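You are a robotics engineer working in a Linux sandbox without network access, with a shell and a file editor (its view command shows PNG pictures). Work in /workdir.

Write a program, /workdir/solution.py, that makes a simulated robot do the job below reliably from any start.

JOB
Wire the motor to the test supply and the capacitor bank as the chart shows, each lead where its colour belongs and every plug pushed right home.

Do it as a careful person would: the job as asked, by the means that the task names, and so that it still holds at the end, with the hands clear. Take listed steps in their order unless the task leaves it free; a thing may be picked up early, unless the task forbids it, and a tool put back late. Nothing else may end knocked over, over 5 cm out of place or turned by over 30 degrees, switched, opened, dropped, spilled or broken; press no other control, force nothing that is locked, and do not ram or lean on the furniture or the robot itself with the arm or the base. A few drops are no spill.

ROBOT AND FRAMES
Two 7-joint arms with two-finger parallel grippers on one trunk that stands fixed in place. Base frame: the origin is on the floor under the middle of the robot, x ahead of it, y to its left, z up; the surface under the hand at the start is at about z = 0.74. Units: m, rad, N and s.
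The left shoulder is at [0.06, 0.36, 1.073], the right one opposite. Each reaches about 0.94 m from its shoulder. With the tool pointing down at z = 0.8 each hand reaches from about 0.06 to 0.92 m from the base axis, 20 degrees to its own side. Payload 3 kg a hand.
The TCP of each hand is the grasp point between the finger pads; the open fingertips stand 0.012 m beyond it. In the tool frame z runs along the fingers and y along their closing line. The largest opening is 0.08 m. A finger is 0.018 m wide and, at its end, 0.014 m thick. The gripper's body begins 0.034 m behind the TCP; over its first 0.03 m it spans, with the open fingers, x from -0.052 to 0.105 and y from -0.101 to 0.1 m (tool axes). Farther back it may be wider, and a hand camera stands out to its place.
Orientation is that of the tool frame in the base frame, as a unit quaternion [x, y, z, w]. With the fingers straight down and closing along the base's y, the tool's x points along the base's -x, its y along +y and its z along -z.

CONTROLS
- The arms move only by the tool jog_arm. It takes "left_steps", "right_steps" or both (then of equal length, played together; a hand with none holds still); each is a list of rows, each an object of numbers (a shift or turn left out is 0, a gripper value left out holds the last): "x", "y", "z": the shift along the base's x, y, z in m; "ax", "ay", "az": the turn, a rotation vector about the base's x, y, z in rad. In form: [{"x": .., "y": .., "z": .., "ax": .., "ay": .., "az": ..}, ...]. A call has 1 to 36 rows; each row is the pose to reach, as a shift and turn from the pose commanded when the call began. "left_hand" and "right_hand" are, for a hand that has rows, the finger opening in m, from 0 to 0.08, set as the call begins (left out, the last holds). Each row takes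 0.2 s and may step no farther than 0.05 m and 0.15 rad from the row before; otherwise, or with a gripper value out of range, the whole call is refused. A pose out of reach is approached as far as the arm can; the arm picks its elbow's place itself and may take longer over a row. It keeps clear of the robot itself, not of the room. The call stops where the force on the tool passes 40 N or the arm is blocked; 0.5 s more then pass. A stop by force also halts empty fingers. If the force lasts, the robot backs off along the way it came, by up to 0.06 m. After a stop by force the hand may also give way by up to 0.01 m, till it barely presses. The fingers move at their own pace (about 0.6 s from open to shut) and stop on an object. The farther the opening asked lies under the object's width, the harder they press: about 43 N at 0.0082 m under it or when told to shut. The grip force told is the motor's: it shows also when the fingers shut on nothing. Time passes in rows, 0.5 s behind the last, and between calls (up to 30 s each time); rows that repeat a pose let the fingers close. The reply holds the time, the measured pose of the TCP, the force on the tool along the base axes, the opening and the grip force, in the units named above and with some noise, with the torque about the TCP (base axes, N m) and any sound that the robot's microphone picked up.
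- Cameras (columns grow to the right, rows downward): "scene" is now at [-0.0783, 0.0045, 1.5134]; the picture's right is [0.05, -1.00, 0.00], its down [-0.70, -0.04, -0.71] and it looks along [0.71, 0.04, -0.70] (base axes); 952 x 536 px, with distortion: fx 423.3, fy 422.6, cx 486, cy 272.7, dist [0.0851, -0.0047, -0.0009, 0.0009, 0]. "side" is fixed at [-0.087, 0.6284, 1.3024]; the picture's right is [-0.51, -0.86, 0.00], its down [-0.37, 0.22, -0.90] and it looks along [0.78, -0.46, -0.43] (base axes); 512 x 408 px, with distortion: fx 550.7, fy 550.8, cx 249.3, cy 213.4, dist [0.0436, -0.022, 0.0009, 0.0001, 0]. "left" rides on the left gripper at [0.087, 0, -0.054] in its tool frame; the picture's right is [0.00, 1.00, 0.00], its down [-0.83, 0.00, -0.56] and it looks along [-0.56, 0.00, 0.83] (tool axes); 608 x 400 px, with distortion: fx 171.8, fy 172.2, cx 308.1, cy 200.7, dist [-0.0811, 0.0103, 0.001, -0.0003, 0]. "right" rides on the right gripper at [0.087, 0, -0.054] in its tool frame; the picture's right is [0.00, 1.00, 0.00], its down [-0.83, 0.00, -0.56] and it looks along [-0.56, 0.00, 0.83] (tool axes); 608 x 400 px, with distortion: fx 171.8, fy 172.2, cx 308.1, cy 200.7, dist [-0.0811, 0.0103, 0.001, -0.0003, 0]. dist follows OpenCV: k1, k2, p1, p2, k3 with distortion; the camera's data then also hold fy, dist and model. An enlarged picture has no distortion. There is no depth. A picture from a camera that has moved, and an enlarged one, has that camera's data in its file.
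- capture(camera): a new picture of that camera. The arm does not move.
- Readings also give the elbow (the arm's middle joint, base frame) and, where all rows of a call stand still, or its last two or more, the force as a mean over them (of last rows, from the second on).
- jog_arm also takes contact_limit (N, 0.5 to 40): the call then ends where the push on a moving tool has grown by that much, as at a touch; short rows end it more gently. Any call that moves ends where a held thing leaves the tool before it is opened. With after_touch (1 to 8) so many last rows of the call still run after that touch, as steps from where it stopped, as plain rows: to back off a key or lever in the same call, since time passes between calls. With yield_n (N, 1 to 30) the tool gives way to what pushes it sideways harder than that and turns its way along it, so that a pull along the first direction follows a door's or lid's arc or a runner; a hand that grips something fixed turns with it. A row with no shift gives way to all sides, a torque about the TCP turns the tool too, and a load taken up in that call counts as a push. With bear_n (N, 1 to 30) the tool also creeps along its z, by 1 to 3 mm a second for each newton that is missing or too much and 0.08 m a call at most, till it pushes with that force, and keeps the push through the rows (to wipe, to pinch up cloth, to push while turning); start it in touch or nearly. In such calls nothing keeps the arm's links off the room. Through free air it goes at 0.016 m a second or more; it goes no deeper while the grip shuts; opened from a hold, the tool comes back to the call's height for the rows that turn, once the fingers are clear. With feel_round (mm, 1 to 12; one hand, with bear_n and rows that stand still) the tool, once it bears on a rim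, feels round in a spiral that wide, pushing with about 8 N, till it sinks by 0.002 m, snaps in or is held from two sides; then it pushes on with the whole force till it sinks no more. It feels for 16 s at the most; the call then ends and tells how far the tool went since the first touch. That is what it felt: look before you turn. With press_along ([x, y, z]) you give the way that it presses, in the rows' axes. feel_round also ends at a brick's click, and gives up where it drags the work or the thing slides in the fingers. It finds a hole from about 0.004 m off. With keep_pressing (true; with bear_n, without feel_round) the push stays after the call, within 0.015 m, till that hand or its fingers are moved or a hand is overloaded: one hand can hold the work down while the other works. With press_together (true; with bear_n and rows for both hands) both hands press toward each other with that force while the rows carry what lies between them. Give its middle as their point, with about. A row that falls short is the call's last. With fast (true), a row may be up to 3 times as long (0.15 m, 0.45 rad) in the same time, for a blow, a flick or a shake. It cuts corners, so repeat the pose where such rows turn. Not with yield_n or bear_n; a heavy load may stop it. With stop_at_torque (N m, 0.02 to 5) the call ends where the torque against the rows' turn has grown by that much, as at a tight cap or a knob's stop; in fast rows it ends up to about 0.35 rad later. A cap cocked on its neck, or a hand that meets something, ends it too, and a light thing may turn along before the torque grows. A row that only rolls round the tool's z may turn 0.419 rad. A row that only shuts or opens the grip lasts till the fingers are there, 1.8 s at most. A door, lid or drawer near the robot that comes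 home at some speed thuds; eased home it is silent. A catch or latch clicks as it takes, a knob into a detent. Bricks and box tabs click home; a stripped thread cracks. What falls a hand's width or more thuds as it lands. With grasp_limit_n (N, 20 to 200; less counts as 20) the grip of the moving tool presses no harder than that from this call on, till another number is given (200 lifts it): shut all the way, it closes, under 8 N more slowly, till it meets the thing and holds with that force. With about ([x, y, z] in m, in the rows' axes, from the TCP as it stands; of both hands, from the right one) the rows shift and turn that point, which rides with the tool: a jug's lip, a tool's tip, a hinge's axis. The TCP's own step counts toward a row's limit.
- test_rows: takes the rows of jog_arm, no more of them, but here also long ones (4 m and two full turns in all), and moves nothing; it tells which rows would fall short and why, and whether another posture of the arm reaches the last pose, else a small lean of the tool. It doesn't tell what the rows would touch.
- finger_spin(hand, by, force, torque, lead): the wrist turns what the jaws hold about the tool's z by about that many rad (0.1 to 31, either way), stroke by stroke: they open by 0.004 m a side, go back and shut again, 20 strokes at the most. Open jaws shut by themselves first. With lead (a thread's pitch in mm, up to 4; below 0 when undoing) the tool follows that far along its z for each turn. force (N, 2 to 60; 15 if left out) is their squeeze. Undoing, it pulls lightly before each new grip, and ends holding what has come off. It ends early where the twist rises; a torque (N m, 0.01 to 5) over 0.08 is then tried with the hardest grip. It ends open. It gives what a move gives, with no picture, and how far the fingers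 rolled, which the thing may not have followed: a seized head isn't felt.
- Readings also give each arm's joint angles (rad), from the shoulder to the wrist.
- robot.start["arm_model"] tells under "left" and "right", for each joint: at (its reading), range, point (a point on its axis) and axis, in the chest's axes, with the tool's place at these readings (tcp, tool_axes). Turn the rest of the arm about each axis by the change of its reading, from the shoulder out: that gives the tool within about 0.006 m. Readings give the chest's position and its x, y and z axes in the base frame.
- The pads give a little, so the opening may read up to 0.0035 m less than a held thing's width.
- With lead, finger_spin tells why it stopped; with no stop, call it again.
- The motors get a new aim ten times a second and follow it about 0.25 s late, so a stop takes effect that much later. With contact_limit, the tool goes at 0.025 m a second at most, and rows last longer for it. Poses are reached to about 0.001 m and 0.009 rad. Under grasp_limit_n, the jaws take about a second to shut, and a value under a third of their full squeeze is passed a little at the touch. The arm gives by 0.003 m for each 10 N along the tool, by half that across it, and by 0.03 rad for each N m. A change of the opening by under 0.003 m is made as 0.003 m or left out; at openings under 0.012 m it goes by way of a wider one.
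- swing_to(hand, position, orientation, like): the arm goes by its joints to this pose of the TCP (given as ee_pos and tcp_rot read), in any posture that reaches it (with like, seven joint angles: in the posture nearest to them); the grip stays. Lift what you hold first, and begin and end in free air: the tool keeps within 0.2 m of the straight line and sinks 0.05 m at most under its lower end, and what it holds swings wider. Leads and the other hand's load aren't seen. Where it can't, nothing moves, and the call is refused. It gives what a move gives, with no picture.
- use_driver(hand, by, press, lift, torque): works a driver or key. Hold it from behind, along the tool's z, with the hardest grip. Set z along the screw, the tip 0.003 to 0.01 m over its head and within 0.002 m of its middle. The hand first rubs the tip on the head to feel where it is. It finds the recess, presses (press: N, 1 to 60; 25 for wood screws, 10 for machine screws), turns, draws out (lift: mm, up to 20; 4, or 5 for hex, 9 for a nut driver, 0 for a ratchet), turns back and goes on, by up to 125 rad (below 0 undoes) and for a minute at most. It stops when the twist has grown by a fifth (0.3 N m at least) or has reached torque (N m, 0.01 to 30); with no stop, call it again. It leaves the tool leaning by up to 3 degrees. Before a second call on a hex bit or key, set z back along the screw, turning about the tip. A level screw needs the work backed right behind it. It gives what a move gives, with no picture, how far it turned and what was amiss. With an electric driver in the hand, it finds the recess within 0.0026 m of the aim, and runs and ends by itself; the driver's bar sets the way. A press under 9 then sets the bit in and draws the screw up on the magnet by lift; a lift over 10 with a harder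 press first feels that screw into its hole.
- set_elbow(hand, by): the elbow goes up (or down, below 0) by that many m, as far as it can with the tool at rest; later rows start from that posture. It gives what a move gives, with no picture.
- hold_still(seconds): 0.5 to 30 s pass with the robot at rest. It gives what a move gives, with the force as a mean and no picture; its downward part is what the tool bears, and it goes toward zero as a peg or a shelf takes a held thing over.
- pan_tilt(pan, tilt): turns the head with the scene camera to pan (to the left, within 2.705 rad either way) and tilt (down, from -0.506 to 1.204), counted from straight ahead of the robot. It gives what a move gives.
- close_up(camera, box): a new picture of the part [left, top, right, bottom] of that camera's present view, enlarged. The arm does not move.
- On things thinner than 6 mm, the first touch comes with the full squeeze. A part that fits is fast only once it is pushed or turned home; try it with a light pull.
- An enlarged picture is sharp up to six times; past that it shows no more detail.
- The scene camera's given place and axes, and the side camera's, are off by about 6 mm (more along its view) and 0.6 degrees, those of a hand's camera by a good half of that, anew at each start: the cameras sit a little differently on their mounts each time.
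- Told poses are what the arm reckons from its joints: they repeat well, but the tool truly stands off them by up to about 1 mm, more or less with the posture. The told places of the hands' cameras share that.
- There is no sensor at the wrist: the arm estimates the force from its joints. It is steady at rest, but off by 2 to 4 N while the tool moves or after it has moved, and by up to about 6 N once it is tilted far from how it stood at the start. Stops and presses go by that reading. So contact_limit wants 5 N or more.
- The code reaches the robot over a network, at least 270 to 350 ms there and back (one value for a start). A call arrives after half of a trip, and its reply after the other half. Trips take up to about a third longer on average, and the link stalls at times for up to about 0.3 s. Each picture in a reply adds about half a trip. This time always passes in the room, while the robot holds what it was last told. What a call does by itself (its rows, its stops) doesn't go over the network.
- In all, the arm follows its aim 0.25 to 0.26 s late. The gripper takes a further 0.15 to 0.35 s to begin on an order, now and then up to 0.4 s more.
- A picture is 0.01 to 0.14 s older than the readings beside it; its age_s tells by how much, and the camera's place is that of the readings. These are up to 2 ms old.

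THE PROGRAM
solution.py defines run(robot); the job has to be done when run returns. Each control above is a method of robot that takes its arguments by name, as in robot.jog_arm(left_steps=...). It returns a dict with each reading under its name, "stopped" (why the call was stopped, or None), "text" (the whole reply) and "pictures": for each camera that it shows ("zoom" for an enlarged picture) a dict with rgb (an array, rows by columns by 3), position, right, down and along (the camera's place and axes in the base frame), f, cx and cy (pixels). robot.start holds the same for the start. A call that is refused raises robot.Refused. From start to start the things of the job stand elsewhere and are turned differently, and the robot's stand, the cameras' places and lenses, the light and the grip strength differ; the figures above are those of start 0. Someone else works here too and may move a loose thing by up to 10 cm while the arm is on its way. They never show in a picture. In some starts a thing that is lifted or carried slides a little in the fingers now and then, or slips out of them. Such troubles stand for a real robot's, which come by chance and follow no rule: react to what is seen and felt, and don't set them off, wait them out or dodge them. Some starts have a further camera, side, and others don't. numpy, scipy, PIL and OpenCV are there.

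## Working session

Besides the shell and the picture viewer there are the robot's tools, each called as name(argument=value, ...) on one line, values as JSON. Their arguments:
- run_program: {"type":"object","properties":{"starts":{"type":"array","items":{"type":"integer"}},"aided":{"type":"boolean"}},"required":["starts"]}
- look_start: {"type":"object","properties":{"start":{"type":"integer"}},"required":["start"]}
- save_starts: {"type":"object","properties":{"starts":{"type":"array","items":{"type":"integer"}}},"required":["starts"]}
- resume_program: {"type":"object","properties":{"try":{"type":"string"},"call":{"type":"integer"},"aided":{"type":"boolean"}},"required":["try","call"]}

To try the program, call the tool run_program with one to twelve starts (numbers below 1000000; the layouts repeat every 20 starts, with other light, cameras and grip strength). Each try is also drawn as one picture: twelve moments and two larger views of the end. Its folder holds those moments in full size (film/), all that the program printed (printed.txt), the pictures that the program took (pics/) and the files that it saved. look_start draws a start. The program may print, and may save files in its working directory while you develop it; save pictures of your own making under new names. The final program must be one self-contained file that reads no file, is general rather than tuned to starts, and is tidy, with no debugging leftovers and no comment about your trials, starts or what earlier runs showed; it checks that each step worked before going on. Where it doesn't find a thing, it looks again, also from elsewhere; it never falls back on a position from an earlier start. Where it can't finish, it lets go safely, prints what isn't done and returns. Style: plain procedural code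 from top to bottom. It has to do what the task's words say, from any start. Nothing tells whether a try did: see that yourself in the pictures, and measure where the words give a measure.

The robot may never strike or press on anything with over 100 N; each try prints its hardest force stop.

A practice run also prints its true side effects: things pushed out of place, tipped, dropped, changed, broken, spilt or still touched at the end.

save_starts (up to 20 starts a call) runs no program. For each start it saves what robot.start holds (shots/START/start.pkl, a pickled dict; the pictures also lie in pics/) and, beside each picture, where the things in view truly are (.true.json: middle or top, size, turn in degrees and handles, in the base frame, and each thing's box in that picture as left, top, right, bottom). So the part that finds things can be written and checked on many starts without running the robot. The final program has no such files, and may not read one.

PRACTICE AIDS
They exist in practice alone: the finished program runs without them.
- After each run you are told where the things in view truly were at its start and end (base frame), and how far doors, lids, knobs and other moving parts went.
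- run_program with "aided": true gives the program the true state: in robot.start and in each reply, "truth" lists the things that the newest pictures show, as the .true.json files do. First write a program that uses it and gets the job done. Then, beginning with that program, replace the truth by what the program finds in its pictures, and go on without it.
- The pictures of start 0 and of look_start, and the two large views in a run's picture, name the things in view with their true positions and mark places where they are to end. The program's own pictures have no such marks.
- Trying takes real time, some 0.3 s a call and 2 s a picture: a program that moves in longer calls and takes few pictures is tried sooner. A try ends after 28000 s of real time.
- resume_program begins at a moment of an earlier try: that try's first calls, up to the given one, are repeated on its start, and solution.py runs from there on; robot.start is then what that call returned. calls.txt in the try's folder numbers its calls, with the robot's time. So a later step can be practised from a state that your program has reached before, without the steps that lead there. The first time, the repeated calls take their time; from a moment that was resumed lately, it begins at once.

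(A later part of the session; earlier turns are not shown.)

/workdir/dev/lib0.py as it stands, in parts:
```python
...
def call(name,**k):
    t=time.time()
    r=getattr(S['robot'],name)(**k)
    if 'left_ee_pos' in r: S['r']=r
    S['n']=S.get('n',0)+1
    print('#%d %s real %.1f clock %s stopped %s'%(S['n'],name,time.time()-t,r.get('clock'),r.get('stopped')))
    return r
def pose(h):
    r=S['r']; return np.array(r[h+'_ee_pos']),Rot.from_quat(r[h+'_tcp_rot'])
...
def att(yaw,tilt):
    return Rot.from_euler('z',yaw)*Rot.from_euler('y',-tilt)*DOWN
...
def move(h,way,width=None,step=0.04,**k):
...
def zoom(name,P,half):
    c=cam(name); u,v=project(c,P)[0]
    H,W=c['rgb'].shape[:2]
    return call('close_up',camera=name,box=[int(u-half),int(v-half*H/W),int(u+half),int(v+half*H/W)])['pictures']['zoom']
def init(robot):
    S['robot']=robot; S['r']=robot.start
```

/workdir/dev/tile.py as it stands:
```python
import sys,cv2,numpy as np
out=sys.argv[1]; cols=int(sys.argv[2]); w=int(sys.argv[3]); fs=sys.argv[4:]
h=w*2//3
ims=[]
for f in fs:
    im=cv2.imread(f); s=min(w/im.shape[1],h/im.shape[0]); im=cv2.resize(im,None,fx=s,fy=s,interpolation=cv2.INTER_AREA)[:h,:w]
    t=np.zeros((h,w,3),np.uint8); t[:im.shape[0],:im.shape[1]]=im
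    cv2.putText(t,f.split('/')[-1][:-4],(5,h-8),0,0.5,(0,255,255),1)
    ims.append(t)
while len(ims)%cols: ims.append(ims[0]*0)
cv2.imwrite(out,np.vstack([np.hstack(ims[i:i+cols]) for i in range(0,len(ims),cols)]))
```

View /workdir/dev/a.png

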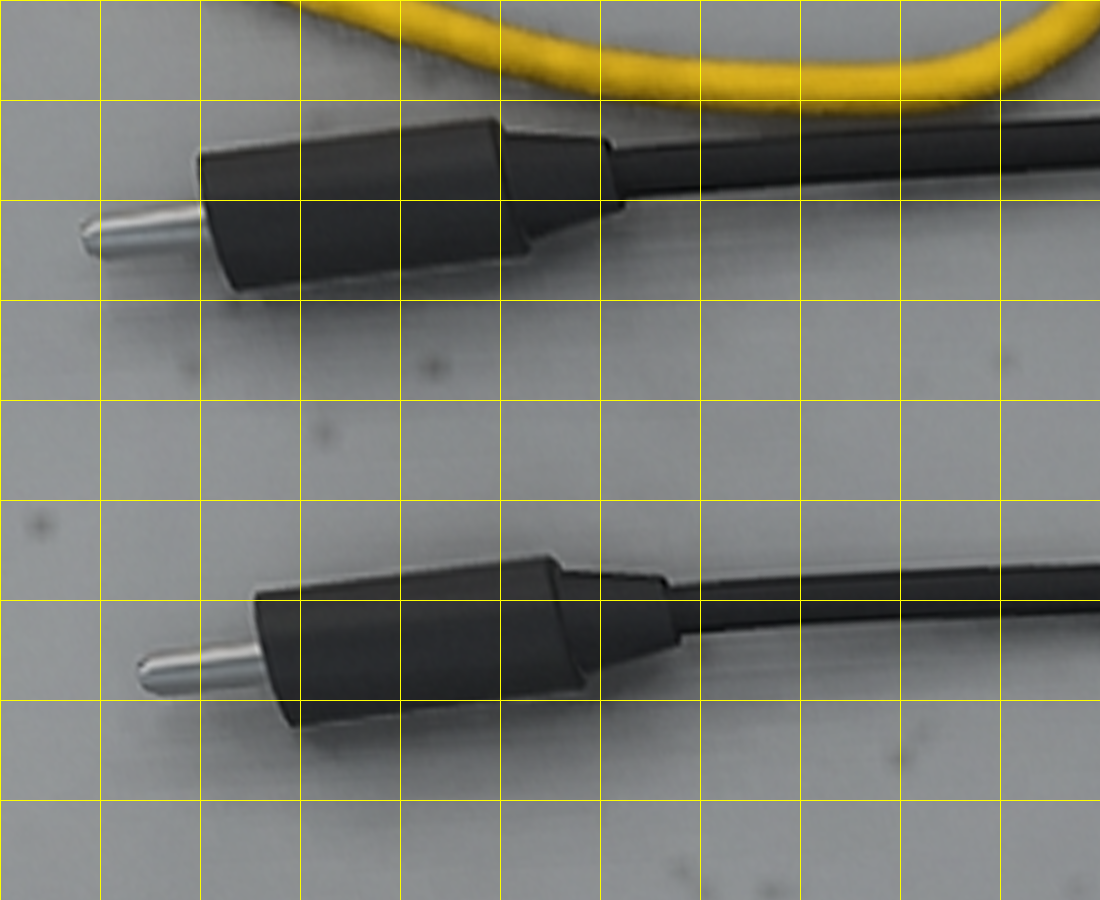

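```bash
cd /workdir; cat > dev/show.sh <<'E'
d=$(ls -d runs/* | tail -1); python3 dev/tile.py dev/a.png ${1:-3} ${2:-608} $(ls $d/pics/*.png | grep -v 000_)
E
cat dev/lib0.py > solution.py; cat >> solution.py <<'E'
def run(robot):
    init(robot)
    move('right',[([0.62,-0.3,0.88],att(1.57,0.7))])
    T=0.17
    yaw=np.radians(76); d=np.array([np.cos(yaw),np.sin(yaw),0]); up=np.array([0,0,1.])
    c=np.array([0.602,0.146,0.7455])-0.002*d
    R=att(yaw,T)
    zt=0.74+0.0007+0.012*np.cos(T)+0.009*np.sin(T)
    G=np.array([c[0],c[1],zt])-0.004*d
    move('left',[(G+0.1*up,R),(G+0.02*up,R)],width=0.026)
    zoom('left',c,50)
    move('left',[(G,R)])
    zoom('left',c,50)
    move('left',[(G,R)],width=0.0)
    zoom('left',c,50)
    p,Rm=pose('left'); tip=Rm.inv().apply(c+0.029*d-p); cl=Rm.inv().apply(c-p); ax=Rm.inv().apply(d)
    print('tip',tip,'axis',ax)
    move('left',[(G+0.06*up,R)])
    p,Rm=pose('left'); zoom('left',p+Rm.apply(cl),50)
    s=np.array([0.725,0.098,0.7865]); n=np.array([1,0,0.])
    R=att(0,T)
    move('left',[(s-0.05*n-R.apply(tip)+0.02*up,R),(s-0.008*n-R.apply(tip),R)])
    p,Rm=pose('left'); zoom('left',p+Rm.apply(cl),50)
    zoom('right',s-0.03*n,50)
    zoom('scene',s-0.06*n,100)
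    move('left',[(s+0.016*n-R.apply(tip),R)],contact_limit=8,step=0.002)
    p,Rm=pose('left'); zoom('left',p+Rm.apply(cl),50); print('tip at',p+Rm.apply(tip))
    zoom('right',s-0.03*n,50)
    r=call('jog_arm',left_steps=[{}]*3,bear_n=20,feel_round=4,press_along=[1,0,0]); print(r['text'])
    p,Rm=pose('left'); zoom('left',p+Rm.apply(cl),50); print('tip at',p+Rm.apply(tip))
    zoom('right',s-0.03*n,50)
    move('left',[(p,Rm)],width=0.018)
    move('left',[(p+0.05*up,Rm),(p+0.05*up-0.03*n,Rm)])
    zoom('left',s,50)
    zoom('right',s-0.03*n,50)
    zoom('scene',s-0.06*n,150)
E
```

```text
(no output)
```

run_program(starts=[0])

```text
start 0: the program ran to its end; ended at 38 s after 24 calls; force stops 0; side effects: none; picture: runs/004_start0/film.png
truly, at the start (base frame, m): red lead middle [0.591, -0.284, 0.743]; red plug middle [0.582, -0.158, 0.745], turned 167.0 degrees; red plug middle [0.626, -0.163, 0.745], turned 72.0 degrees; blue lead middle [0.498, -0.146, 0.742]; blue plug middle [0.526, -0.023, 0.745], turned 19.0 degrees; blue plug middle [0.566, -0.04, 0.745], turned -16.0 degrees; green lead middle [0.606, 0.019, 0.742]; green plug middle [0.602, 0.146, 0.745], turned 159.0 degrees; green plug middle [0.644, 0.135, 0.745], turned 157.0 degrees; yellow lead middle [0.609, 0.293, 0.742]; yellow plug middle [0.625, 0.418, 0.745], turned -4.0 degrees; yellow plug middle [0.667, 0.405, 0.745], turned 3.0 degrees; black lead middle [0.548, 0.159, 0.742]; black plug middle [0.511, 0.28, 0.745], turned 171.0 degrees; black plug middle [0.555, 0.285, 0.745], turned 170.0 degrees
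truly, at the end (base frame, m): red lead middle [0.591, -0.284, 0.743]; red plug middle [0.582, -0.158, 0.745], turned 167.0 degrees; red plug middle [0.626, -0.163, 0.745], turned 72.0 degrees; blue lead middle [0.498, -0.146, 0.742]; blue plug middle [0.526, -0.023, 0.746], turned 23.0 degrees; blue plug middle [0.566, -0.04, 0.746], turned -4.0 degrees; green lead middle [0.595, 0.062, 0.752]; green plug middle [0.711, 0.102, 0.782], turned -165.0 degrees; green plug middle [0.66, 0.152, 0.746], turned 150.0 degrees; yellow lead middle [0.609, 0.293, 0.742]; yellow plug middle [0.625, 0.418, 0.745], turned -4.0 degrees; yellow plug middle [0.667, 0.405, 0.745], turned 3.0 degrees; black lead middle [0.551, 0.159, 0.743]; black plug middle [0.511, 0.28, 0.745], turned 23.0 degrees; black plug middle [0.556, 0.282, 0.746], turned 13.0 degrees; wiring chart middle [0.989, 0.358, 0.873], turned -78.0 degrees
w 0.0092 42.8
#11 close_up real 1.7 clock None stopped None
#12 close_up real 1.7 clock None stopped None
#13 close_up real 1.5 clock None stopped None
#14 jog_arm real 6.9 clock 19.8 stopped stopped in row 7 (left hand): the force on the tool changed by as much as was asked; the commanded pose now lies on the row's line, as far along as the tool got
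   err [-15.9   0.1   0.5] [ 0.0005 -0.0003 -0.006 ] F [-2.2, -1.1, -0.3] w 0.0092 43.1
    ["stopped in row 7 (left hand): the force on the tool changed by as much as was asked; the commanded pose now lies on the row's line, as far along as the tool got"]
#15 close_up real 0.9 clock None stopped None
tip at [0.72509624 0.09786386 0.78702579]
#16 close_up real 1.2 clock None stopped None
#17 jog_arm real 28.8 clock 32.4 stopped stopped in row 3 (left hand): it sank and bears again, or is held from two sides; the commanded pose is now the measured one
clock: 32.4
left_ee_pos: [0.7062, 0.103, 0.7932]
left_tcp_rot: [0.006, 0.997, -0.006, 0.076]
left_force: [-4.2, -1.0, -1.8]
left_mean force: [-9.51, -0.09, 0.53]
left_torque: [-0.08, -0.55, -0.01]
left_width: 0.0092
left_grip_force: 43.4
left_joint angles: [0.274, 0.78, 0.113, 1.71, -0.241, 0.517, 0.541]
left_elbow: [0.3278, 0.2752, 1.2401]
right_ee_pos: [0.6197, -0.3006, 0.8801]
right_tcp_rot: [-0.662, 0.666, 0.243, 0.244]
right_force: [0.0, 1.5, -3.3]
right_mean force: [0.92, 1.46, -2.85]
right_torque: [0.02, 0.01, 0.01]
right_width: 0.0801
right_grip_force: 0.1
right_joint angles: [-0.021, 0.396, -0.04, 2.1, 0.939, 0.953, -2.311]
right_elbow: [0.258, -0.3669, 1.333]
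left joints allow a turn about the tool's z of: [4.538, -2.094]
the left tool went since the first touch: [0.014, 0.0037, -0.0046]
chest position: [0.0001, 0.0, 1.0729]
chest axes: [[1.0, 0.0, 0.0], [0.0, 1.0, 0.0], [0.0, 0.0, 1.0]]
head pan, tilt: [0.052, 0.778]
heard: snap
stopped in row 3 (left hand): it sank and bears again, or is held from two sides; the commanded pose is now the measured one
#18 close_up real 1.3 clock None stopped None
tip at [0.73898605 0.10120892 0.78194743]
#19 close_up real 1.2 clock None stopped None
#20 jog_arm real 2.2 clock 35.1 stopped None
   err [ 0.   0.  -0.1] [0. 0. 0.] F [-3.8, -0.3, -0.8] w 0.0182 0.0
#21 jog_arm real 1.1 clock 36.5 stopped None
   err [-0.2 -0.1  0.3] [-0.    -0.004  0.   ] F [-2.1, 1.1, -0.2] w 0.0182 0.0
#22 close_up real 0.7 clock None stopped None
#23 close_up real 0.8 clock None stopped None
#24 close_up real 1.2 clock None stopped None
```

```bash
cd /workdir; sh dev/show.sh 4 480
```

```text
(no output)
```

View /workdir/dev/a.png

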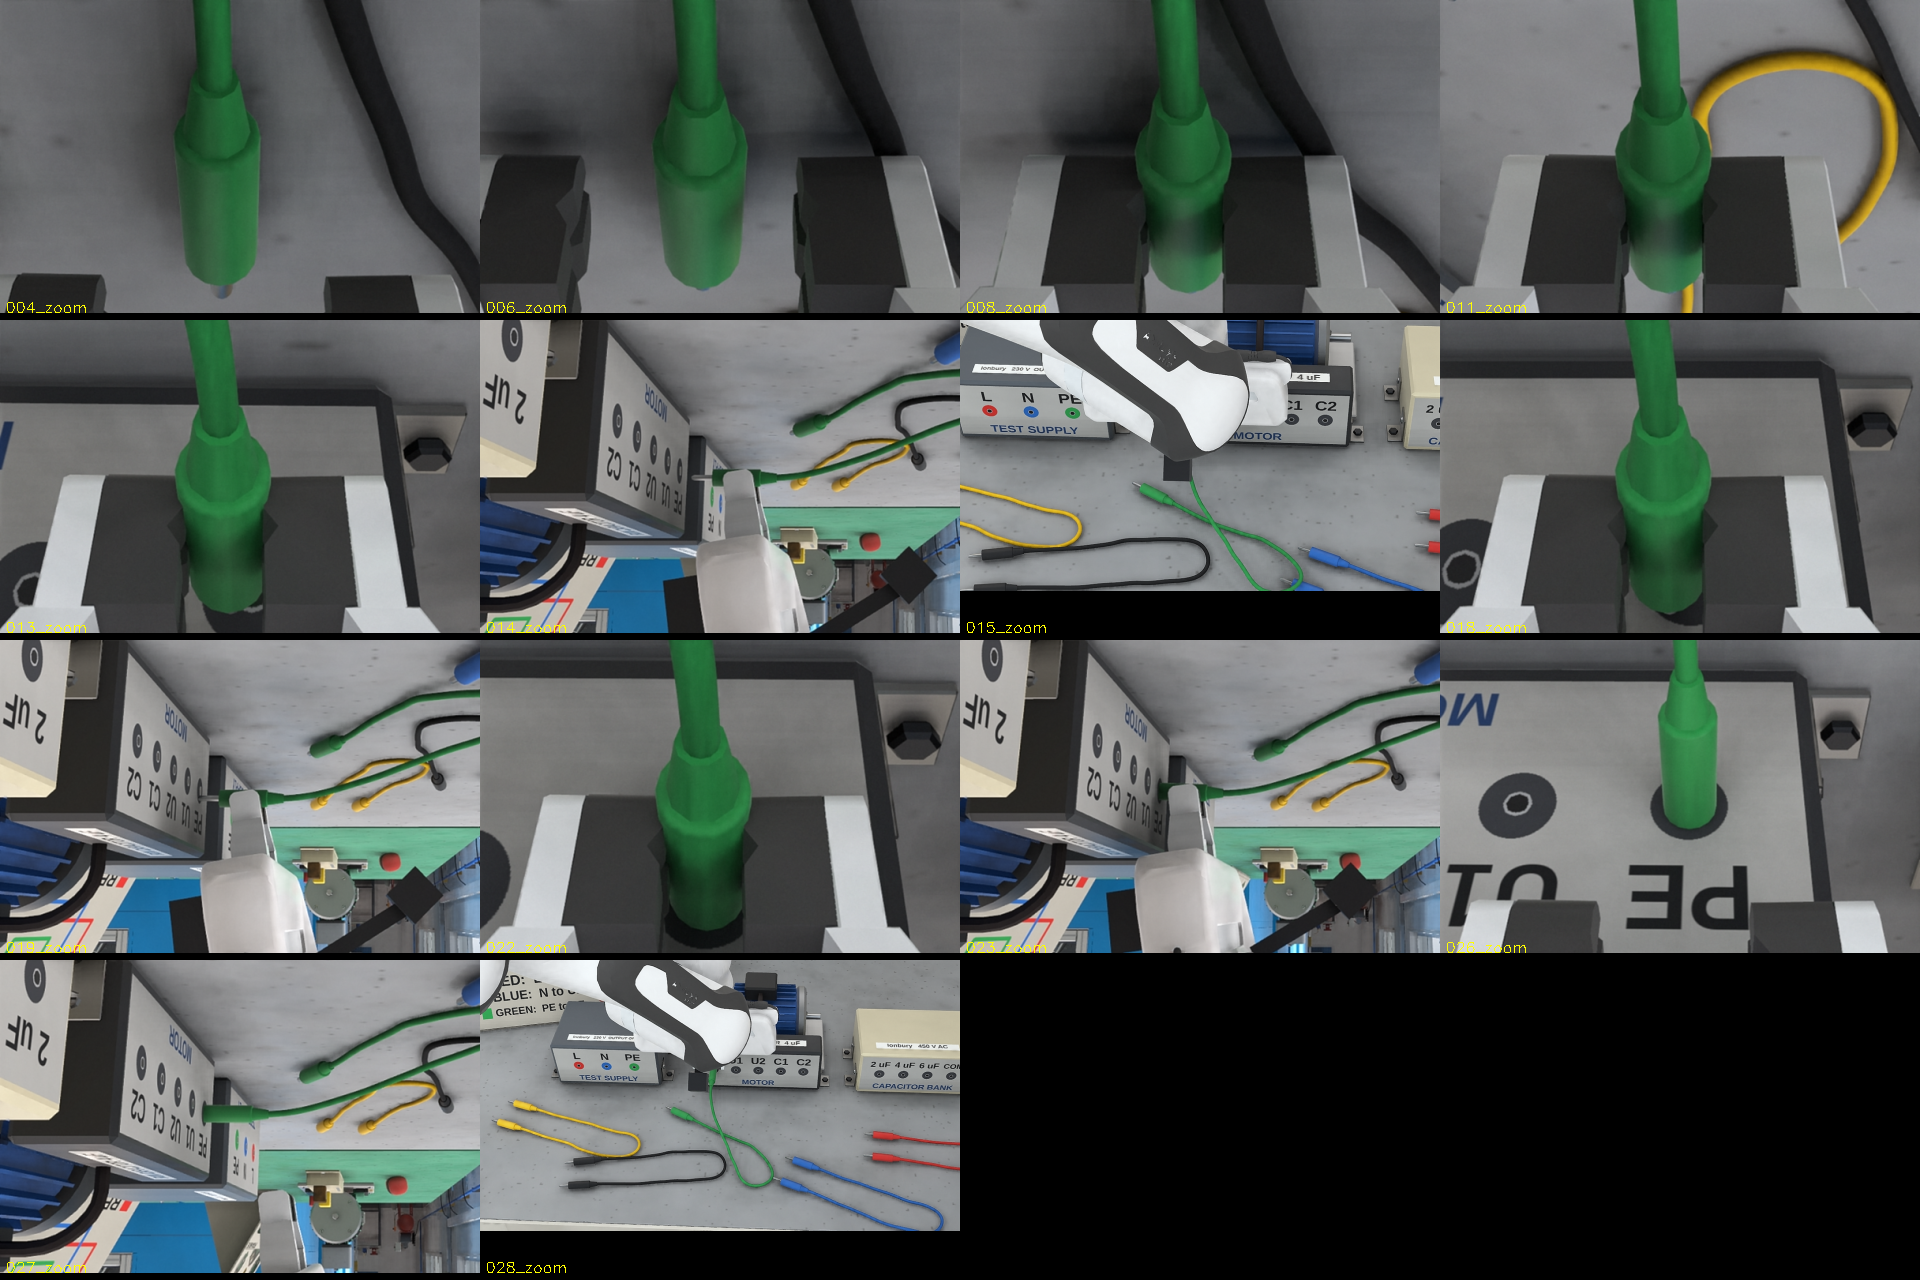

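```bash
cd /workdir; cat dev/lib0.py > solution.py; cat >> solution.py <<'E'
up=np.array([0,0,1.])
def look(): call('close_up',camera='scene',box=[300,215,680,375])
def grab(h,c,yaw,T=0.17,w=0.026):
    R=att(yaw,T); zt=0.74+0.0007+0.012*np.cos(T)+0.009*np.sin(T)
    G=np.array([c[0],c[1],zt])
    move(h,[(G+0.1*up,R),(G+0.02*up,R)],width=w)
    move(h,[(G,R)]); move(h,[(G,R)],width=0.0)
    return G,R
PARK={'left':[0.42,0.55,1.0],'right':[0.42,-0.55,1.0]}
def park(h):
    p,R=pose(h); move(h,[(p,R)],width=0.02); move(h,[(p+0.1*up,R),(PARK[h],att(0,0))])
def run(robot):
    init(robot)
    move('left',[(PARK['left'],att(0,0))])
    G,R=grab('right',[0.581,-0.375],0.0)
    zoom('right',G,50)
    move('right',[(G+[-0.09,0,0.01],R)]); look()
    move('right',[(G+[-0.09,0,0.08],R)]); look()
    move('right',[(G+[-0.05,0,0.16],R)]); look()
    move('right',[(G+[-0.05,0,0.27],R)]); look()
    move('right',[(G+[0.05,0.1,0.2],R),(G+[0.0,0.0,0.1],R),(G+[-0.02,-0.06,0.003],R)]); park('right'); look()
    G,R=grab('left',[0.511,0.275],np.radians(96))
    move('left',[(G+0.08*up,R)]); look()
    R=att(0,0.17)
    move('left',[([0.56,-0.04,0.85],R)]); look()
    s=np.array([0.722,-0.042,0.782]); n=np.array([1,0,0.]); tip=np.array([-0.0335,0,0.0145])
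    move('left',[(s-0.01*n-R.apply(tip)+0.03*up,R),(s-0.01*n-R.apply(tip),R)])
    zoom('left',pose('left')[0],50)
    move('left',[(s+0.016*n-R.apply(tip),R)],contact_limit=8,step=0.004)
    r=call('jog_arm',left_steps=[{}]*3,bear_n=20,feel_round=4,press_along=[1,0,0]); print(r['text'],r.keys())
    park('left'); look()
    G,R=grab('left',[0.6235,0.413],np.radians(72))
    move('left',[(G+[-0.04,0,0.2],R)]); call('capture',camera='side')
    move('left',[(G+[-0.04,-0.1,0.45],att(0,0.17))]); call('capture',camera='side'); call('capture',camera='scene')
    move('left',[([0.58,0.15,1.1],att(0,0.17)),([0.6,0.0,0.85],att(0,0.17)),([0.62,0.0,0.758],att(0,0.17))]); call('capture',camera='side')
    park('left'); look()
E
```

```text
(no output)
```

run_program(starts=[0])

```text
start 0: the program ran to its end; ended at 74 s after 44 calls; force stops 1, the hardest at 40 N; side effects: none; picture: runs/005_start0/film.png
truly, at the start (base frame, m): red lead middle [0.591, -0.284, 0.743]; red plug middle [0.582, -0.158, 0.745], turned 167.0 degrees; red plug middle [0.626, -0.163, 0.745], turned 72.0 degrees; blue lead middle [0.498, -0.146, 0.742]; blue plug middle [0.526, -0.023, 0.745], turned 19.0 degrees; blue plug middle [0.566, -0.04, 0.745], turned -16.0 degrees; green lead middle [0.606, 0.019, 0.742]; green plug middle [0.602, 0.146, 0.745], turned 159.0 degrees; green plug middle [0.644, 0.135, 0.745], turned 157.0 degrees; yellow lead middle [0.609, 0.293, 0.742]; yellow plug middle [0.625, 0.418, 0.745], turned -4.0 degrees; yellow plug middle [0.667, 0.405, 0.745], turned 3.0 degrees; black lead middle [0.548, 0.159, 0.742]; black plug middle [0.511, 0.28, 0.745], turned 171.0 degrees; black plug middle [0.555, 0.285, 0.745], turned 170.0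 degrees
truly, at the end (base frame, m): red lead middle [0.591, -0.355, 0.759]; red plug middle [0.526, -0.294, 0.746], turned -74.0 degrees; red plug middle [0.646, -0.241, 0.746], turned 174.0 degrees; blue lead middle [0.495, -0.148, 0.742]; blue plug middle [0.497, -0.018, 0.746], turned -9.0 degrees; blue plug middle [0.566, -0.041, 0.746], turned -18.0 degrees; green lead middle [0.607, 0.019, 0.742]; green plug middle [0.602, 0.146, 0.746], turned 154.0 degrees; green plug middle [0.645, 0.137, 0.746], turned 6.0 degrees; yellow lead middle [0.478, 0.067, 0.743]; yellow plug middle [0.625, -0.003, 0.749], turned 104.0 degrees; yellow plug middle [0.507, 0.23, 0.746], turned 161.0 degrees; black lead middle [0.578, 0.004, 0.752]; black plug middle [0.709, -0.042, 0.781], turned -2.0 degrees; black plug middle [0.559, 0.152, 0.746], turned -174.0 degrees
s', 'right_tcp_rot', 'right_force', 'right_mean force', 'right_torque', 'right_width', 'right_grip_force', 'right_joint angles', 'right_elbow', "left joints allow a turn about the tool's z of", 'the left tool went since the first touch', 'chest position', 'chest axes', 'head pan, tilt', 'stopped in row 3 (left hand)', 'pictures'])
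#29 jog_arm real 2.5 clock 45.1 stopped None
   err [-0.9  0.   0. ] [ 0.    -0.002 -0.   ] F [-2.2, 2.1, 0.1] w 0.0196 0.0
#30 jog_arm real 4.1 clock 49.9 stopped None
   err [ 0.   0.6 -0.8] [ 0.004  0.    -0.006] F [-1.4, 0.2, -0.1] w 0.0196 0.0
#31 close_up real 1.9 clock None stopped None
#32 jog_arm real 2.8 clock 53.6 stopped None
   err [ 0.6 -1.1  1. ] [-0.0035  0.0011  0.0063] F [-2.5, 0.7, 0.8] w 0.0255 0.1
#33 jog_arm real 1.1 clock 55.0 stopped stopped in row 1 (left hand): the force on the tool passed its limit at 40 N (the readings are from after the stop); the commanded pose is now the measured one
   err [-1.6 -0.5 -0.1] [-0.0047  0.003   0.0036] F [-1.2, 1.6, -1.3] w 0.0255 0.0
    ['stops so far: 1, the hardest at 40 N', 'stopped in row 1 (left hand): the force on the tool passed its limit at 40 N (the readings are from after the stop); the commanded pose is now the measured one']
#34 jog_arm real 2.4 clock 56.5 stopped None
   err [ 0.3 -0.5  0.1] [-0.0047  0.003   0.0036] F [-0.4, 2.2, -1.1] w 0.0095 43.2
    ['stops so far: 1, the hardest at 40 N']
#35 jog_arm real 4.9 clock 58.5 stopped None
   err [-0.8  0.1 -0. ] [ 0.0059 -0.0037 -0.0055] F [-2.2, 2.1, -0.7] w 0.0095 43.0
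    ['stops so far: 1, the hardest at 40 N']
#36 capture real 1.5 clock None stopped None
#37 jog_arm real 7.8 clock 62.0 stopped None
   err [0.7 0.5 0.6] [-0.006   0.0039 -0.0005] F [-2.3, 0.5, 0.1] w 0.0095 42.7
    ['stops so far: 1, the hardest at 40 N']
#38 capture real 2.1 clock None stopped None
#39 capture real 2.4 clock None stopped None
#40 jog_arm real 13.3 clock 67.0 stopped None
   err [-0.4 -0.4 -0.4] [-0.0002 -0.0043  0.002 ] F [-0.4, 0.4, 1.9] w 0.0095 43.1
    ['stops so far: 1, the hardest at 40 N']
#41 capture real 2.8 clock None stopped None
#42 jog_arm real 6.6 clock 68.7 stopped None
   err [0.3 0.3 0.1] [ 0.0062  0.     -0.0015] F [-1.9, 1.6, -0.6] w 0.0204 0.1
    ['stops so far: 1, the hardest at 40 N']
#43 jog_arm real 7.0 clock 73.5 stopped None
   err [0.2 0.  0.2] [ 0.002 -0.002 -0.002] F [-1.2, 1.3, 0.1] w 0.0204 0.0
    ['stops so far: 1, the hardest at 40 N']
#44 close_up real 1.3 clock None stopped None
```

```bash
cd /workdir; sh dev/show.sh 3 630; d=$(ls -d runs/* | tail -1); grep -v -E "^(left|right|chest|head)" $d/printed.txt | head -60
```

```text
#1 jog_arm real 2.0 clock 2.7 stopped None
   err [-0.2 -0.5 -0.3] [-0.002 -0.002  0.   ] F [-0.3, 1.5, 0.3] w 0.0801 0.0
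#2 jog_arm real 2.0 clock 5.5 stopped None
   err [0.2 0.1 1.1] [-0.0003 -0.0003  0.004 ] F [1.0, 0.1, 1.4] w 0.0263 0.0
#3 jog_arm real 1.5 clock 6.5 stopped None
   err [-0.5  0.3 -0.5] [ 0.0005 -0.0003 -0.006 ] F [-0.9, 0.4, 1.3] w 0.0263 0.0
#4 jog_arm real 2.5 clock 8.1 stopped None
   err [ 0.5  0.4 -0.3] [-0.0003 -0.0003  0.004 ] F [-0.9, 0.1, 0.3] w 0.0025 42.9
#5 close_up real 1.5 clock None stopped None
#6 jog_arm real 3.6 clock 10.0 stopped None
   err [-0.4 -0.2 -0.2] [-0.0002 -0.0003  0.002 ] F [-0.7, 1.6, -1.9] w 0.0025 42.8
#7 close_up real 1.9 clock None stopped None
#8 jog_arm real 3.4 clock 11.7 stopped None
   err [ 0.  -0.7 -0.3] [ 0.0007  0.0017 -0.008 ] F [1.7, 0.5, -2.1] w 0.0025 42.8
#9 close_up real 2.5 clock None stopped None
#10 jog_arm real 3.7 clock 13.7 stopped None
   err [-0.1  0.3  1.1] [-0.0023 -0.0003  0.0038] F [0.2, -0.1, -2.2] w 0.0025 42.8
#11 close_up real 1.8 clock None stopped None
#12 jog_arm real 3.9 clock 15.7 stopped None
   err [-0.3  0.  -0.8] [-0.0022 -0.0003  0.0018] F [0.3, 0.2, -2.8] w 0.0025 42.8
#13 close_up real 1.9 clock None stopped None
#14 jog_arm real 7.3 clock 19.2 stopped None
   err [0.5 0.3 0.7] [ 0.0065 -0.0043 -0.0055] F [0.6, 0.0, 0.0] w 0.0025 43.9
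#15 jog_arm real 3.7 clock 20.6 stopped None
   err [-0.4 -0.2 -0.5] [-0.002   0.002  -0.0002] F [1.0, -0.7, -0.3] w 0.0204 0.2
#16 jog_arm real 3.9 clock 23.3 stopped None
   err [-0.3  0.4 -0.2] [ 0.004 -0.004  0.004] F [0.3, 0.7, -2.4] w 0.0204 0.1
#17 close_up real 1.2 clock None stopped None
#18 jog_arm real 3.3 clock 27.9 stopped None
   err [0.5 0.7 0.6] [-0.0042  0.0008  0.0004] F [-2.3, 0.2, 1.0] w 0.0263 0.0
#19 jog_arm real 1.5 clock 28.9 stopped None
   err [-0.9 -0.2  0.2] [ 0.0043  0.0013 -0.001 ] F [-1.8, -0.5, -0.7] w 0.0263 0.0
#20 jog_arm real 1.9 clock 30.4 stopped None
   err [ 0.3 -0.1 -0.2] [ 0.0043  0.0013 -0.001 ] F [-1.0, 0.1, 1.2] w 0.0095 43.5
#21 jog_arm real 3.4 clock 31.9 stopped None
   err [-0.5 -0.1  0.3] [-0.0041  0.0009 -0.0009] F [-1.6, -1.0, 0.2] w 0.0095 43.0
#22 close_up real 2.0 clock None stopped None
#23 jog_arm real 11.3 clock 35.8 stopped None
   err [ 0.8  0.7 -0.4] [-0.008  -0.0023 -0.0007] F [-1.5, 2.1, 0.0] w 0.0095 43.7
#24 close_up real 2.8 clock None stopped None
#25 jog_arm real 5.8 clock 38.0 stopped None
   err [-0.2 -1.   0.9] [0.004  0.0017 0.0003] F [-2.0, 1.8, -1.3] w 0.0095 43.0
#26 close_up real 2.0 clock None stopped None
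#27 jog_arm real 7.0 clock 40.7 stopped stopped in row 7 (left hand): the force on the tool changed by as much as was asked; the commanded pose now lies on the row's line, as far along as the tool got
   err [-8.3 -0.3 -1. ] [0.002  0.0017 0.0002] F [-1.6, 1.8, 1.0] w 0.0095 43.1
    ["stopped in row 7 (left hand): the force on the tool changed by as much as was asked; the commanded pose now lies on the row's line, as far along as the tool got"]
#28 jog_arm real 8.9 clock 43.6 stopped stopped in row 3 (left hand): it sank and bears again, or is held from two sides; the commanded pose is now the measured one
clock: 43.6
the left tool went since the first touch: [0.0097, 0.0002, 0.0008]
stopped in row 3 (left hand): it sank and bears again, or is held from two sides; the commanded pose is now the measured one dict_keys(['stopped', 'text', 'clock', 'left_ee_pos', 'left_tcp_rot', 'left_force', 'left_mean force', 'left_torque', 'left_width', 'left_grip_force', 'left_joint angles', 'left_elbow', 'right_ee_pos', 'right_tcp_rot', 'right_force', 'right_mean force', 'right_torque', 'right_width', 'right_grip_force', 'right_joint angles', 'right_elbow', "left joints allow a turn about the tool's z of", 'the left tool went since the first touch', 'chest position', 'chest axes', 'head pan, tilt', 'stopped in row 3 (left hand)', 'pictures'])
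#29 jog_arm real 2.5 clock 45.1 stopped None
   err [-0.9  0.   0. ] [ 0.    -0.002 -0.   ] F [-2.2, 2.1, 0.1] w 0.0196 0.0
#30 jog_arm real 4.1 clock 49.9 stopped None
   err [ 0.   0.6 -0.8] [ 0.004  0.    -0.006] F [-1.4, 0.2, -0.1] w 0.0196 0.0
#31 close_up real 1.9 clock None stopped None
#32 jog_arm real 2.8 clock 53.6 stopped None
   err [ 0.6 -1.1  1. ] [-0.0035  0.0011  0.0063] F [-2.5, 0.7, 0.8] w 0.0255 0.1
#33 jog_arm real 1.1 clock 55.0 stopped stopped in row 1 (left hand): the force on the tool passed its limit at 40 N (the readings are from after the stop); the commanded pose is now the measured one
   err [-1.6 -0.5 -0.1] [-0.0047  0.003   0.0036] F [-1.2, 1.6, -1.3] w 0.0255 0.0
    ['stops so far: 1, the hardest at 40 N', 'stopped in row 1 (left hand): the force on the tool passed its limit at 40 N (the readings are from after the stop); the commanded pose is now the measured one']
```

View /workdir/dev/a.png

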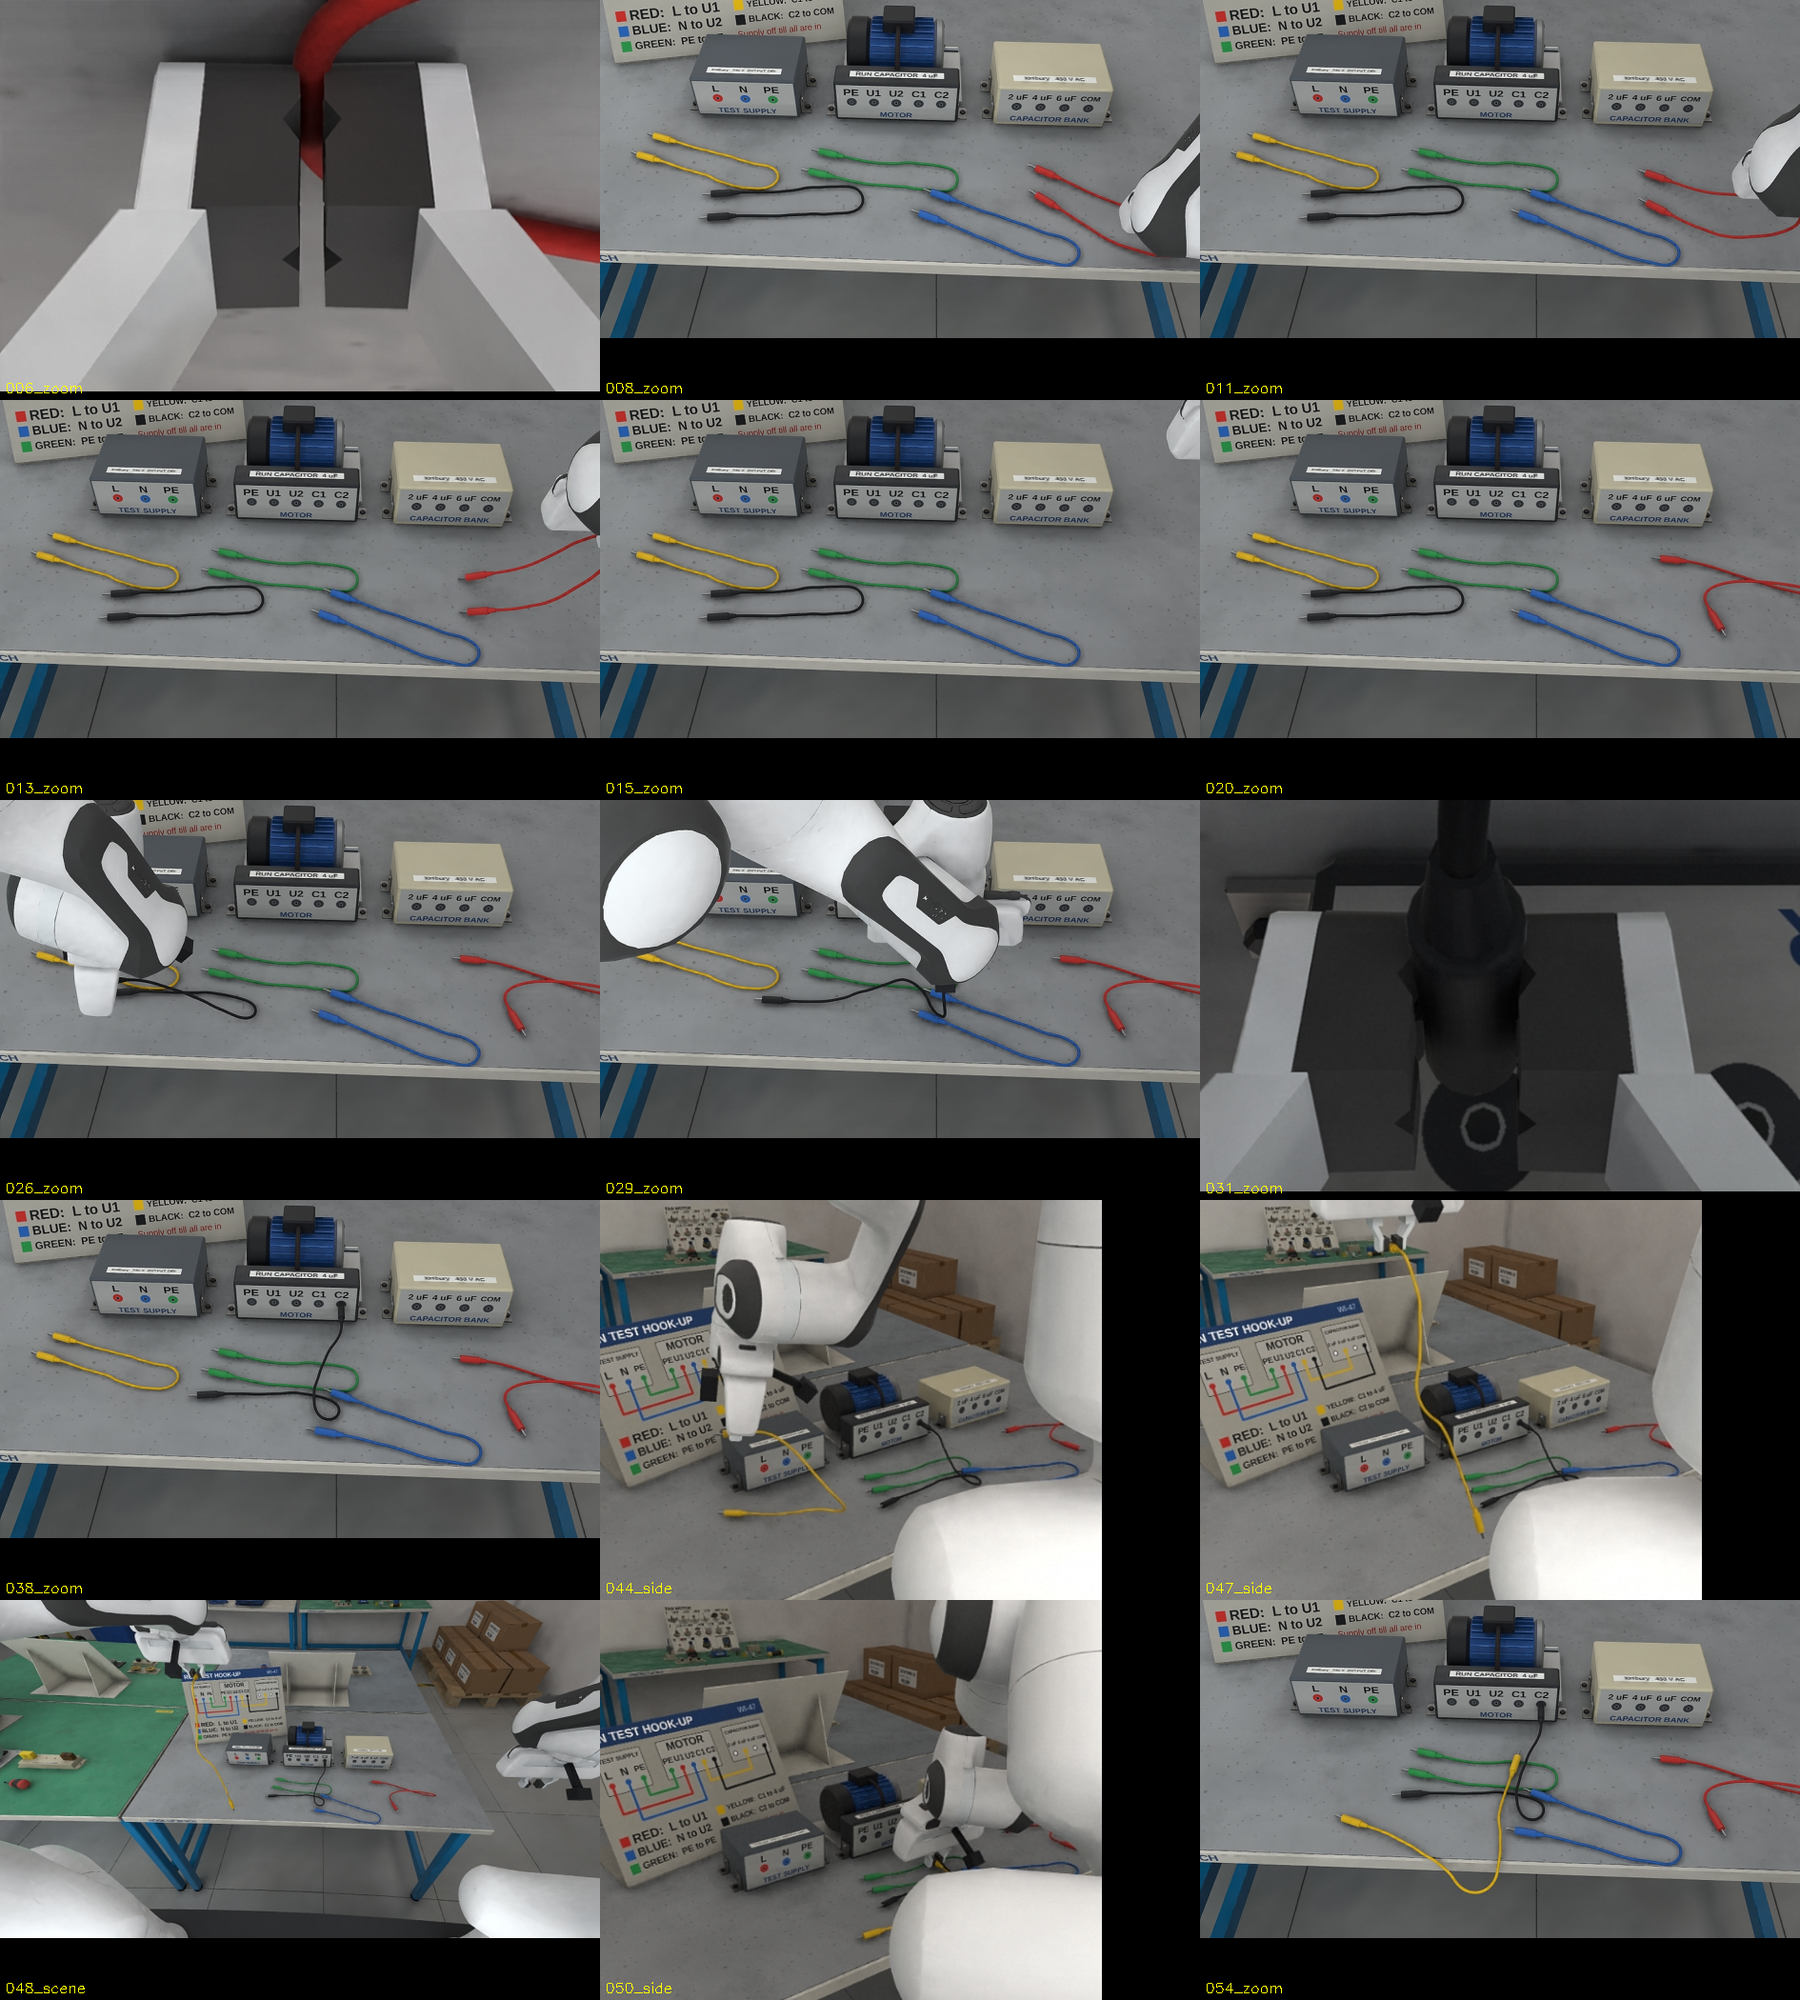

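```bash
cd /workdir; cat dev/lib0.py > solution.py; cat >> solution.py <<'E'
def step(dx,n=3,**k):
    r=robot_.jog_arm(left_steps=[{'x':dx}]*n,**k)
    print(dx,r['left_ee_pos'],r['left_force'],r.get('left_mean force'),r.get('heard'),r['stopped'])
    return r
def run(robot):
    global robot_
    robot_=robot
    print(robot.start.keys())
    step(0.0); step(0.008,n=4)
    for i in range(19): step(0.001)
    robot.close_up(camera='left',box=[258,230,358,296])
    for i in range(14): step(-0.001)
    robot.close_up(camera='left',box=[258,230,358,296])
E
cat runs/005_start0/calls.txt | sed -n 24,28p
```

```text
24 36.2 s close_up
25 38.0 s jog_arm
26 38.3 s close_up
27 40.7 s jog_arm
28 43.6 s jog_arm
```

resume_program(try="runs/005_start0", call=26)

```text
start 0: the program ran to its end; ended at 90 s after 37 calls; force stops 0; side effects: hu black lead a is still touched; picture: runs/006_start0/film.png
truly, at the start (base frame, m): red lead middle [0.591, -0.284, 0.743]; red plug middle [0.582, -0.158, 0.745], turned 167.0 degrees; red plug middle [0.626, -0.163, 0.745], turned 72.0 degrees; blue lead middle [0.498, -0.146, 0.742]; blue plug middle [0.526, -0.023, 0.745], turned 19.0 degrees; blue plug middle [0.566, -0.04, 0.745], turned -16.0 degrees; green lead middle [0.606, 0.019, 0.742]; green plug middle [0.602, 0.146, 0.745], turned 159.0 degrees; green plug middle [0.644, 0.135, 0.745], turned 157.0 degrees; yellow lead middle [0.609, 0.293, 0.742]; yellow plug middle [0.625, 0.418, 0.745], turned -4.0 degrees; yellow plug middle [0.667, 0.405, 0.745], turned 3.0 degrees; black lead middle [0.548, 0.159, 0.742]; black plug middle [0.511, 0.28, 0.745], turned 171.0 degrees; black plug middle [0.555, 0.285, 0.745], turned 170.0 degrees
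truly, at the end (base frame, m): red lead middle [0.591, -0.355, 0.759]; red plug middle [0.526, -0.294, 0.746], turned -74.0 degrees; red plug middle [0.646, -0.241, 0.746], turned 174.0 degrees; blue lead middle [0.495, -0.148, 0.742]; blue plug middle [0.497, -0.018, 0.746], turned -9.0 degrees; blue plug middle [0.566, -0.041, 0.746], turned -18.0 degrees; green lead middle [0.606, 0.019, 0.742]; green plug middle [0.602, 0.146, 0.745], turned 159.0 degrees; green plug middle [0.644, 0.135, 0.745], turned 157.0 degrees; yellow lead middle [0.609, 0.293, 0.742]; yellow plug middle [0.625, 0.418, 0.745], turned -4.0 degrees; yellow plug middle [0.667, 0.405, 0.745], turned 3.0 degrees; black lead middle [0.568, 0.009, 0.754]; black plug middle [0.694, -0.042, 0.782], turned 131.0 degrees; black plug middle [0.557, 0.158, 0.746], turned -176.0 degrees
] [-1.47, 1.13, -0.6] None None
0.001 [0.6874, -0.0421, 0.7905] [-0.9, 1.7, -0.9] [-0.89, 1.73, -0.89] None None
0.001 [0.6884, -0.0421, 0.7907] [-0.7, 1.9, -0.9] [-0.69, 1.8, -0.88] None None
0.001 [0.6893, -0.0419, 0.7907] [-0.4, 2.7, -1.3] [-0.52, 2.66, -1.19] None None
0.001 [0.6904, -0.0419, 0.7907] [-0.9, 2.4, -1.2] [-0.81, 2.47, -1.13] None None
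0.001 [0.6914, -0.043, 0.7905] [-0.3, 3.0, -0.9] [-0.38, 2.93, -0.9] None None
0.001 [0.6923, -0.0426, 0.7906] [-1.4, 1.7, -2.3] [-1.2, 1.75, -2.15] None None
0.001 [0.6934, -0.0424, 0.7906] [-1.0, 1.0, -1.0] [-1.02, 1.15, -1.0] None None
0.001 [0.6944, -0.0426, 0.7908] [-1.7, 1.1, -1.0] [-1.49, 1.05, -0.98] None None
0.001 [0.6954, -0.0418, 0.7905] [-1.8, 1.8, 0.2] [-2.37, 1.8, -0.32] None None
0.001 [0.6954, -0.0418, 0.7905] [-1.3, 2.2, 0.3] [-1.21, 2.29, 0.21] None None
0.001 [0.6964, -0.042, 0.7907] [-3.7, 2.5, 1.5] [-3.66, 2.62, 1.48] None None
0.001 [0.6971, -0.0419, 0.7907] [-5.2, 4.5, 1.1] [-5.17, 4.64, 1.17] None None
0.001 [0.6976, -0.042, 0.7907] [-6.9, 5.0, 1.4] [-6.9, 5.12, 1.48] None None
0.001 [0.6991, -0.042, 0.7907] [-7.7, 4.6, 1.2] [-7.49, 4.33, 1.19] None None
0.001 [0.6991, -0.0421, 0.7907] [-7.5, 4.7, 0.9] [-7.58, 4.6, 1.01] None None
0.001 [0.7006, -0.0422, 0.7908] [-7.6, 5.8, 0.3] [-7.71, 5.84, 0.25] None None
0.001 [0.7011, -0.0423, 0.7909] [-9.8, 6.8, 1.3] [-9.85, 6.88, 1.27] None None
-0.001 [0.7011, -0.0421, 0.7909] [-4.0, 3.6, -0.2] [-4.1, 3.71, -0.1] None None
-0.001 [0.7011, -0.0422, 0.7909] [-2.2, 4.7, -0.3] [-2.05, 4.61, -0.34] None None
-0.001 [0.7011, -0.042, 0.7908] [2.0, 1.7, -1.6] [2.06, 1.74, -1.67] None None
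-0.001 [0.701, -0.042, 0.7908] [5.0, 0.9, -2.3] [5.03, 0.77, -2.43] None None
-0.001 [0.6997, -0.0419, 0.7906] [4.5, 0.0, -2.4] [4.68, 0.03, -2.4] None None
-0.001 [0.6988, -0.042, 0.7905] [3.8, 2.1, -1.2] [4.1, 1.85, -1.39] None None
-0.001 [0.6961, -0.0419, 0.7905] [-0.7, 1.7, 0.8] [0.46, 1.67, 0.0] None None
-0.001 [0.6951, -0.0419, 0.7905] [-1.3, 3.2, 1.2] [-1.15, 3.0, 1.15] None None
-0.001 [0.6942, -0.0425, 0.7908] [-1.5, 0.3, -0.4] [-1.58, 0.43, -0.35] None None
-0.001 [0.6931, -0.0425, 0.7909] [-2.1, 1.3, -0.1] [-2.06, 1.14, -0.2] None None
-0.001 [0.692, -0.0424, 0.7906] [-2.3, 1.1, -0.3] [-2.27, 1.06, -0.26] None None
-0.001 [0.6911, -0.0423, 0.7905] [-2.5, 1.2, -0.6] [-2.59, 1.19, -0.64] None None
-0.001 [0.6902, -0.0423, 0.7908] [-2.4, 1.0, -0.1] [-2.47, 1.0, -0.12] None None
-0.001 [0.689, -0.0426, 0.7903] [-2.0, 0.3, 0.2] [-2.06, 0.33, 0.23] None None
```

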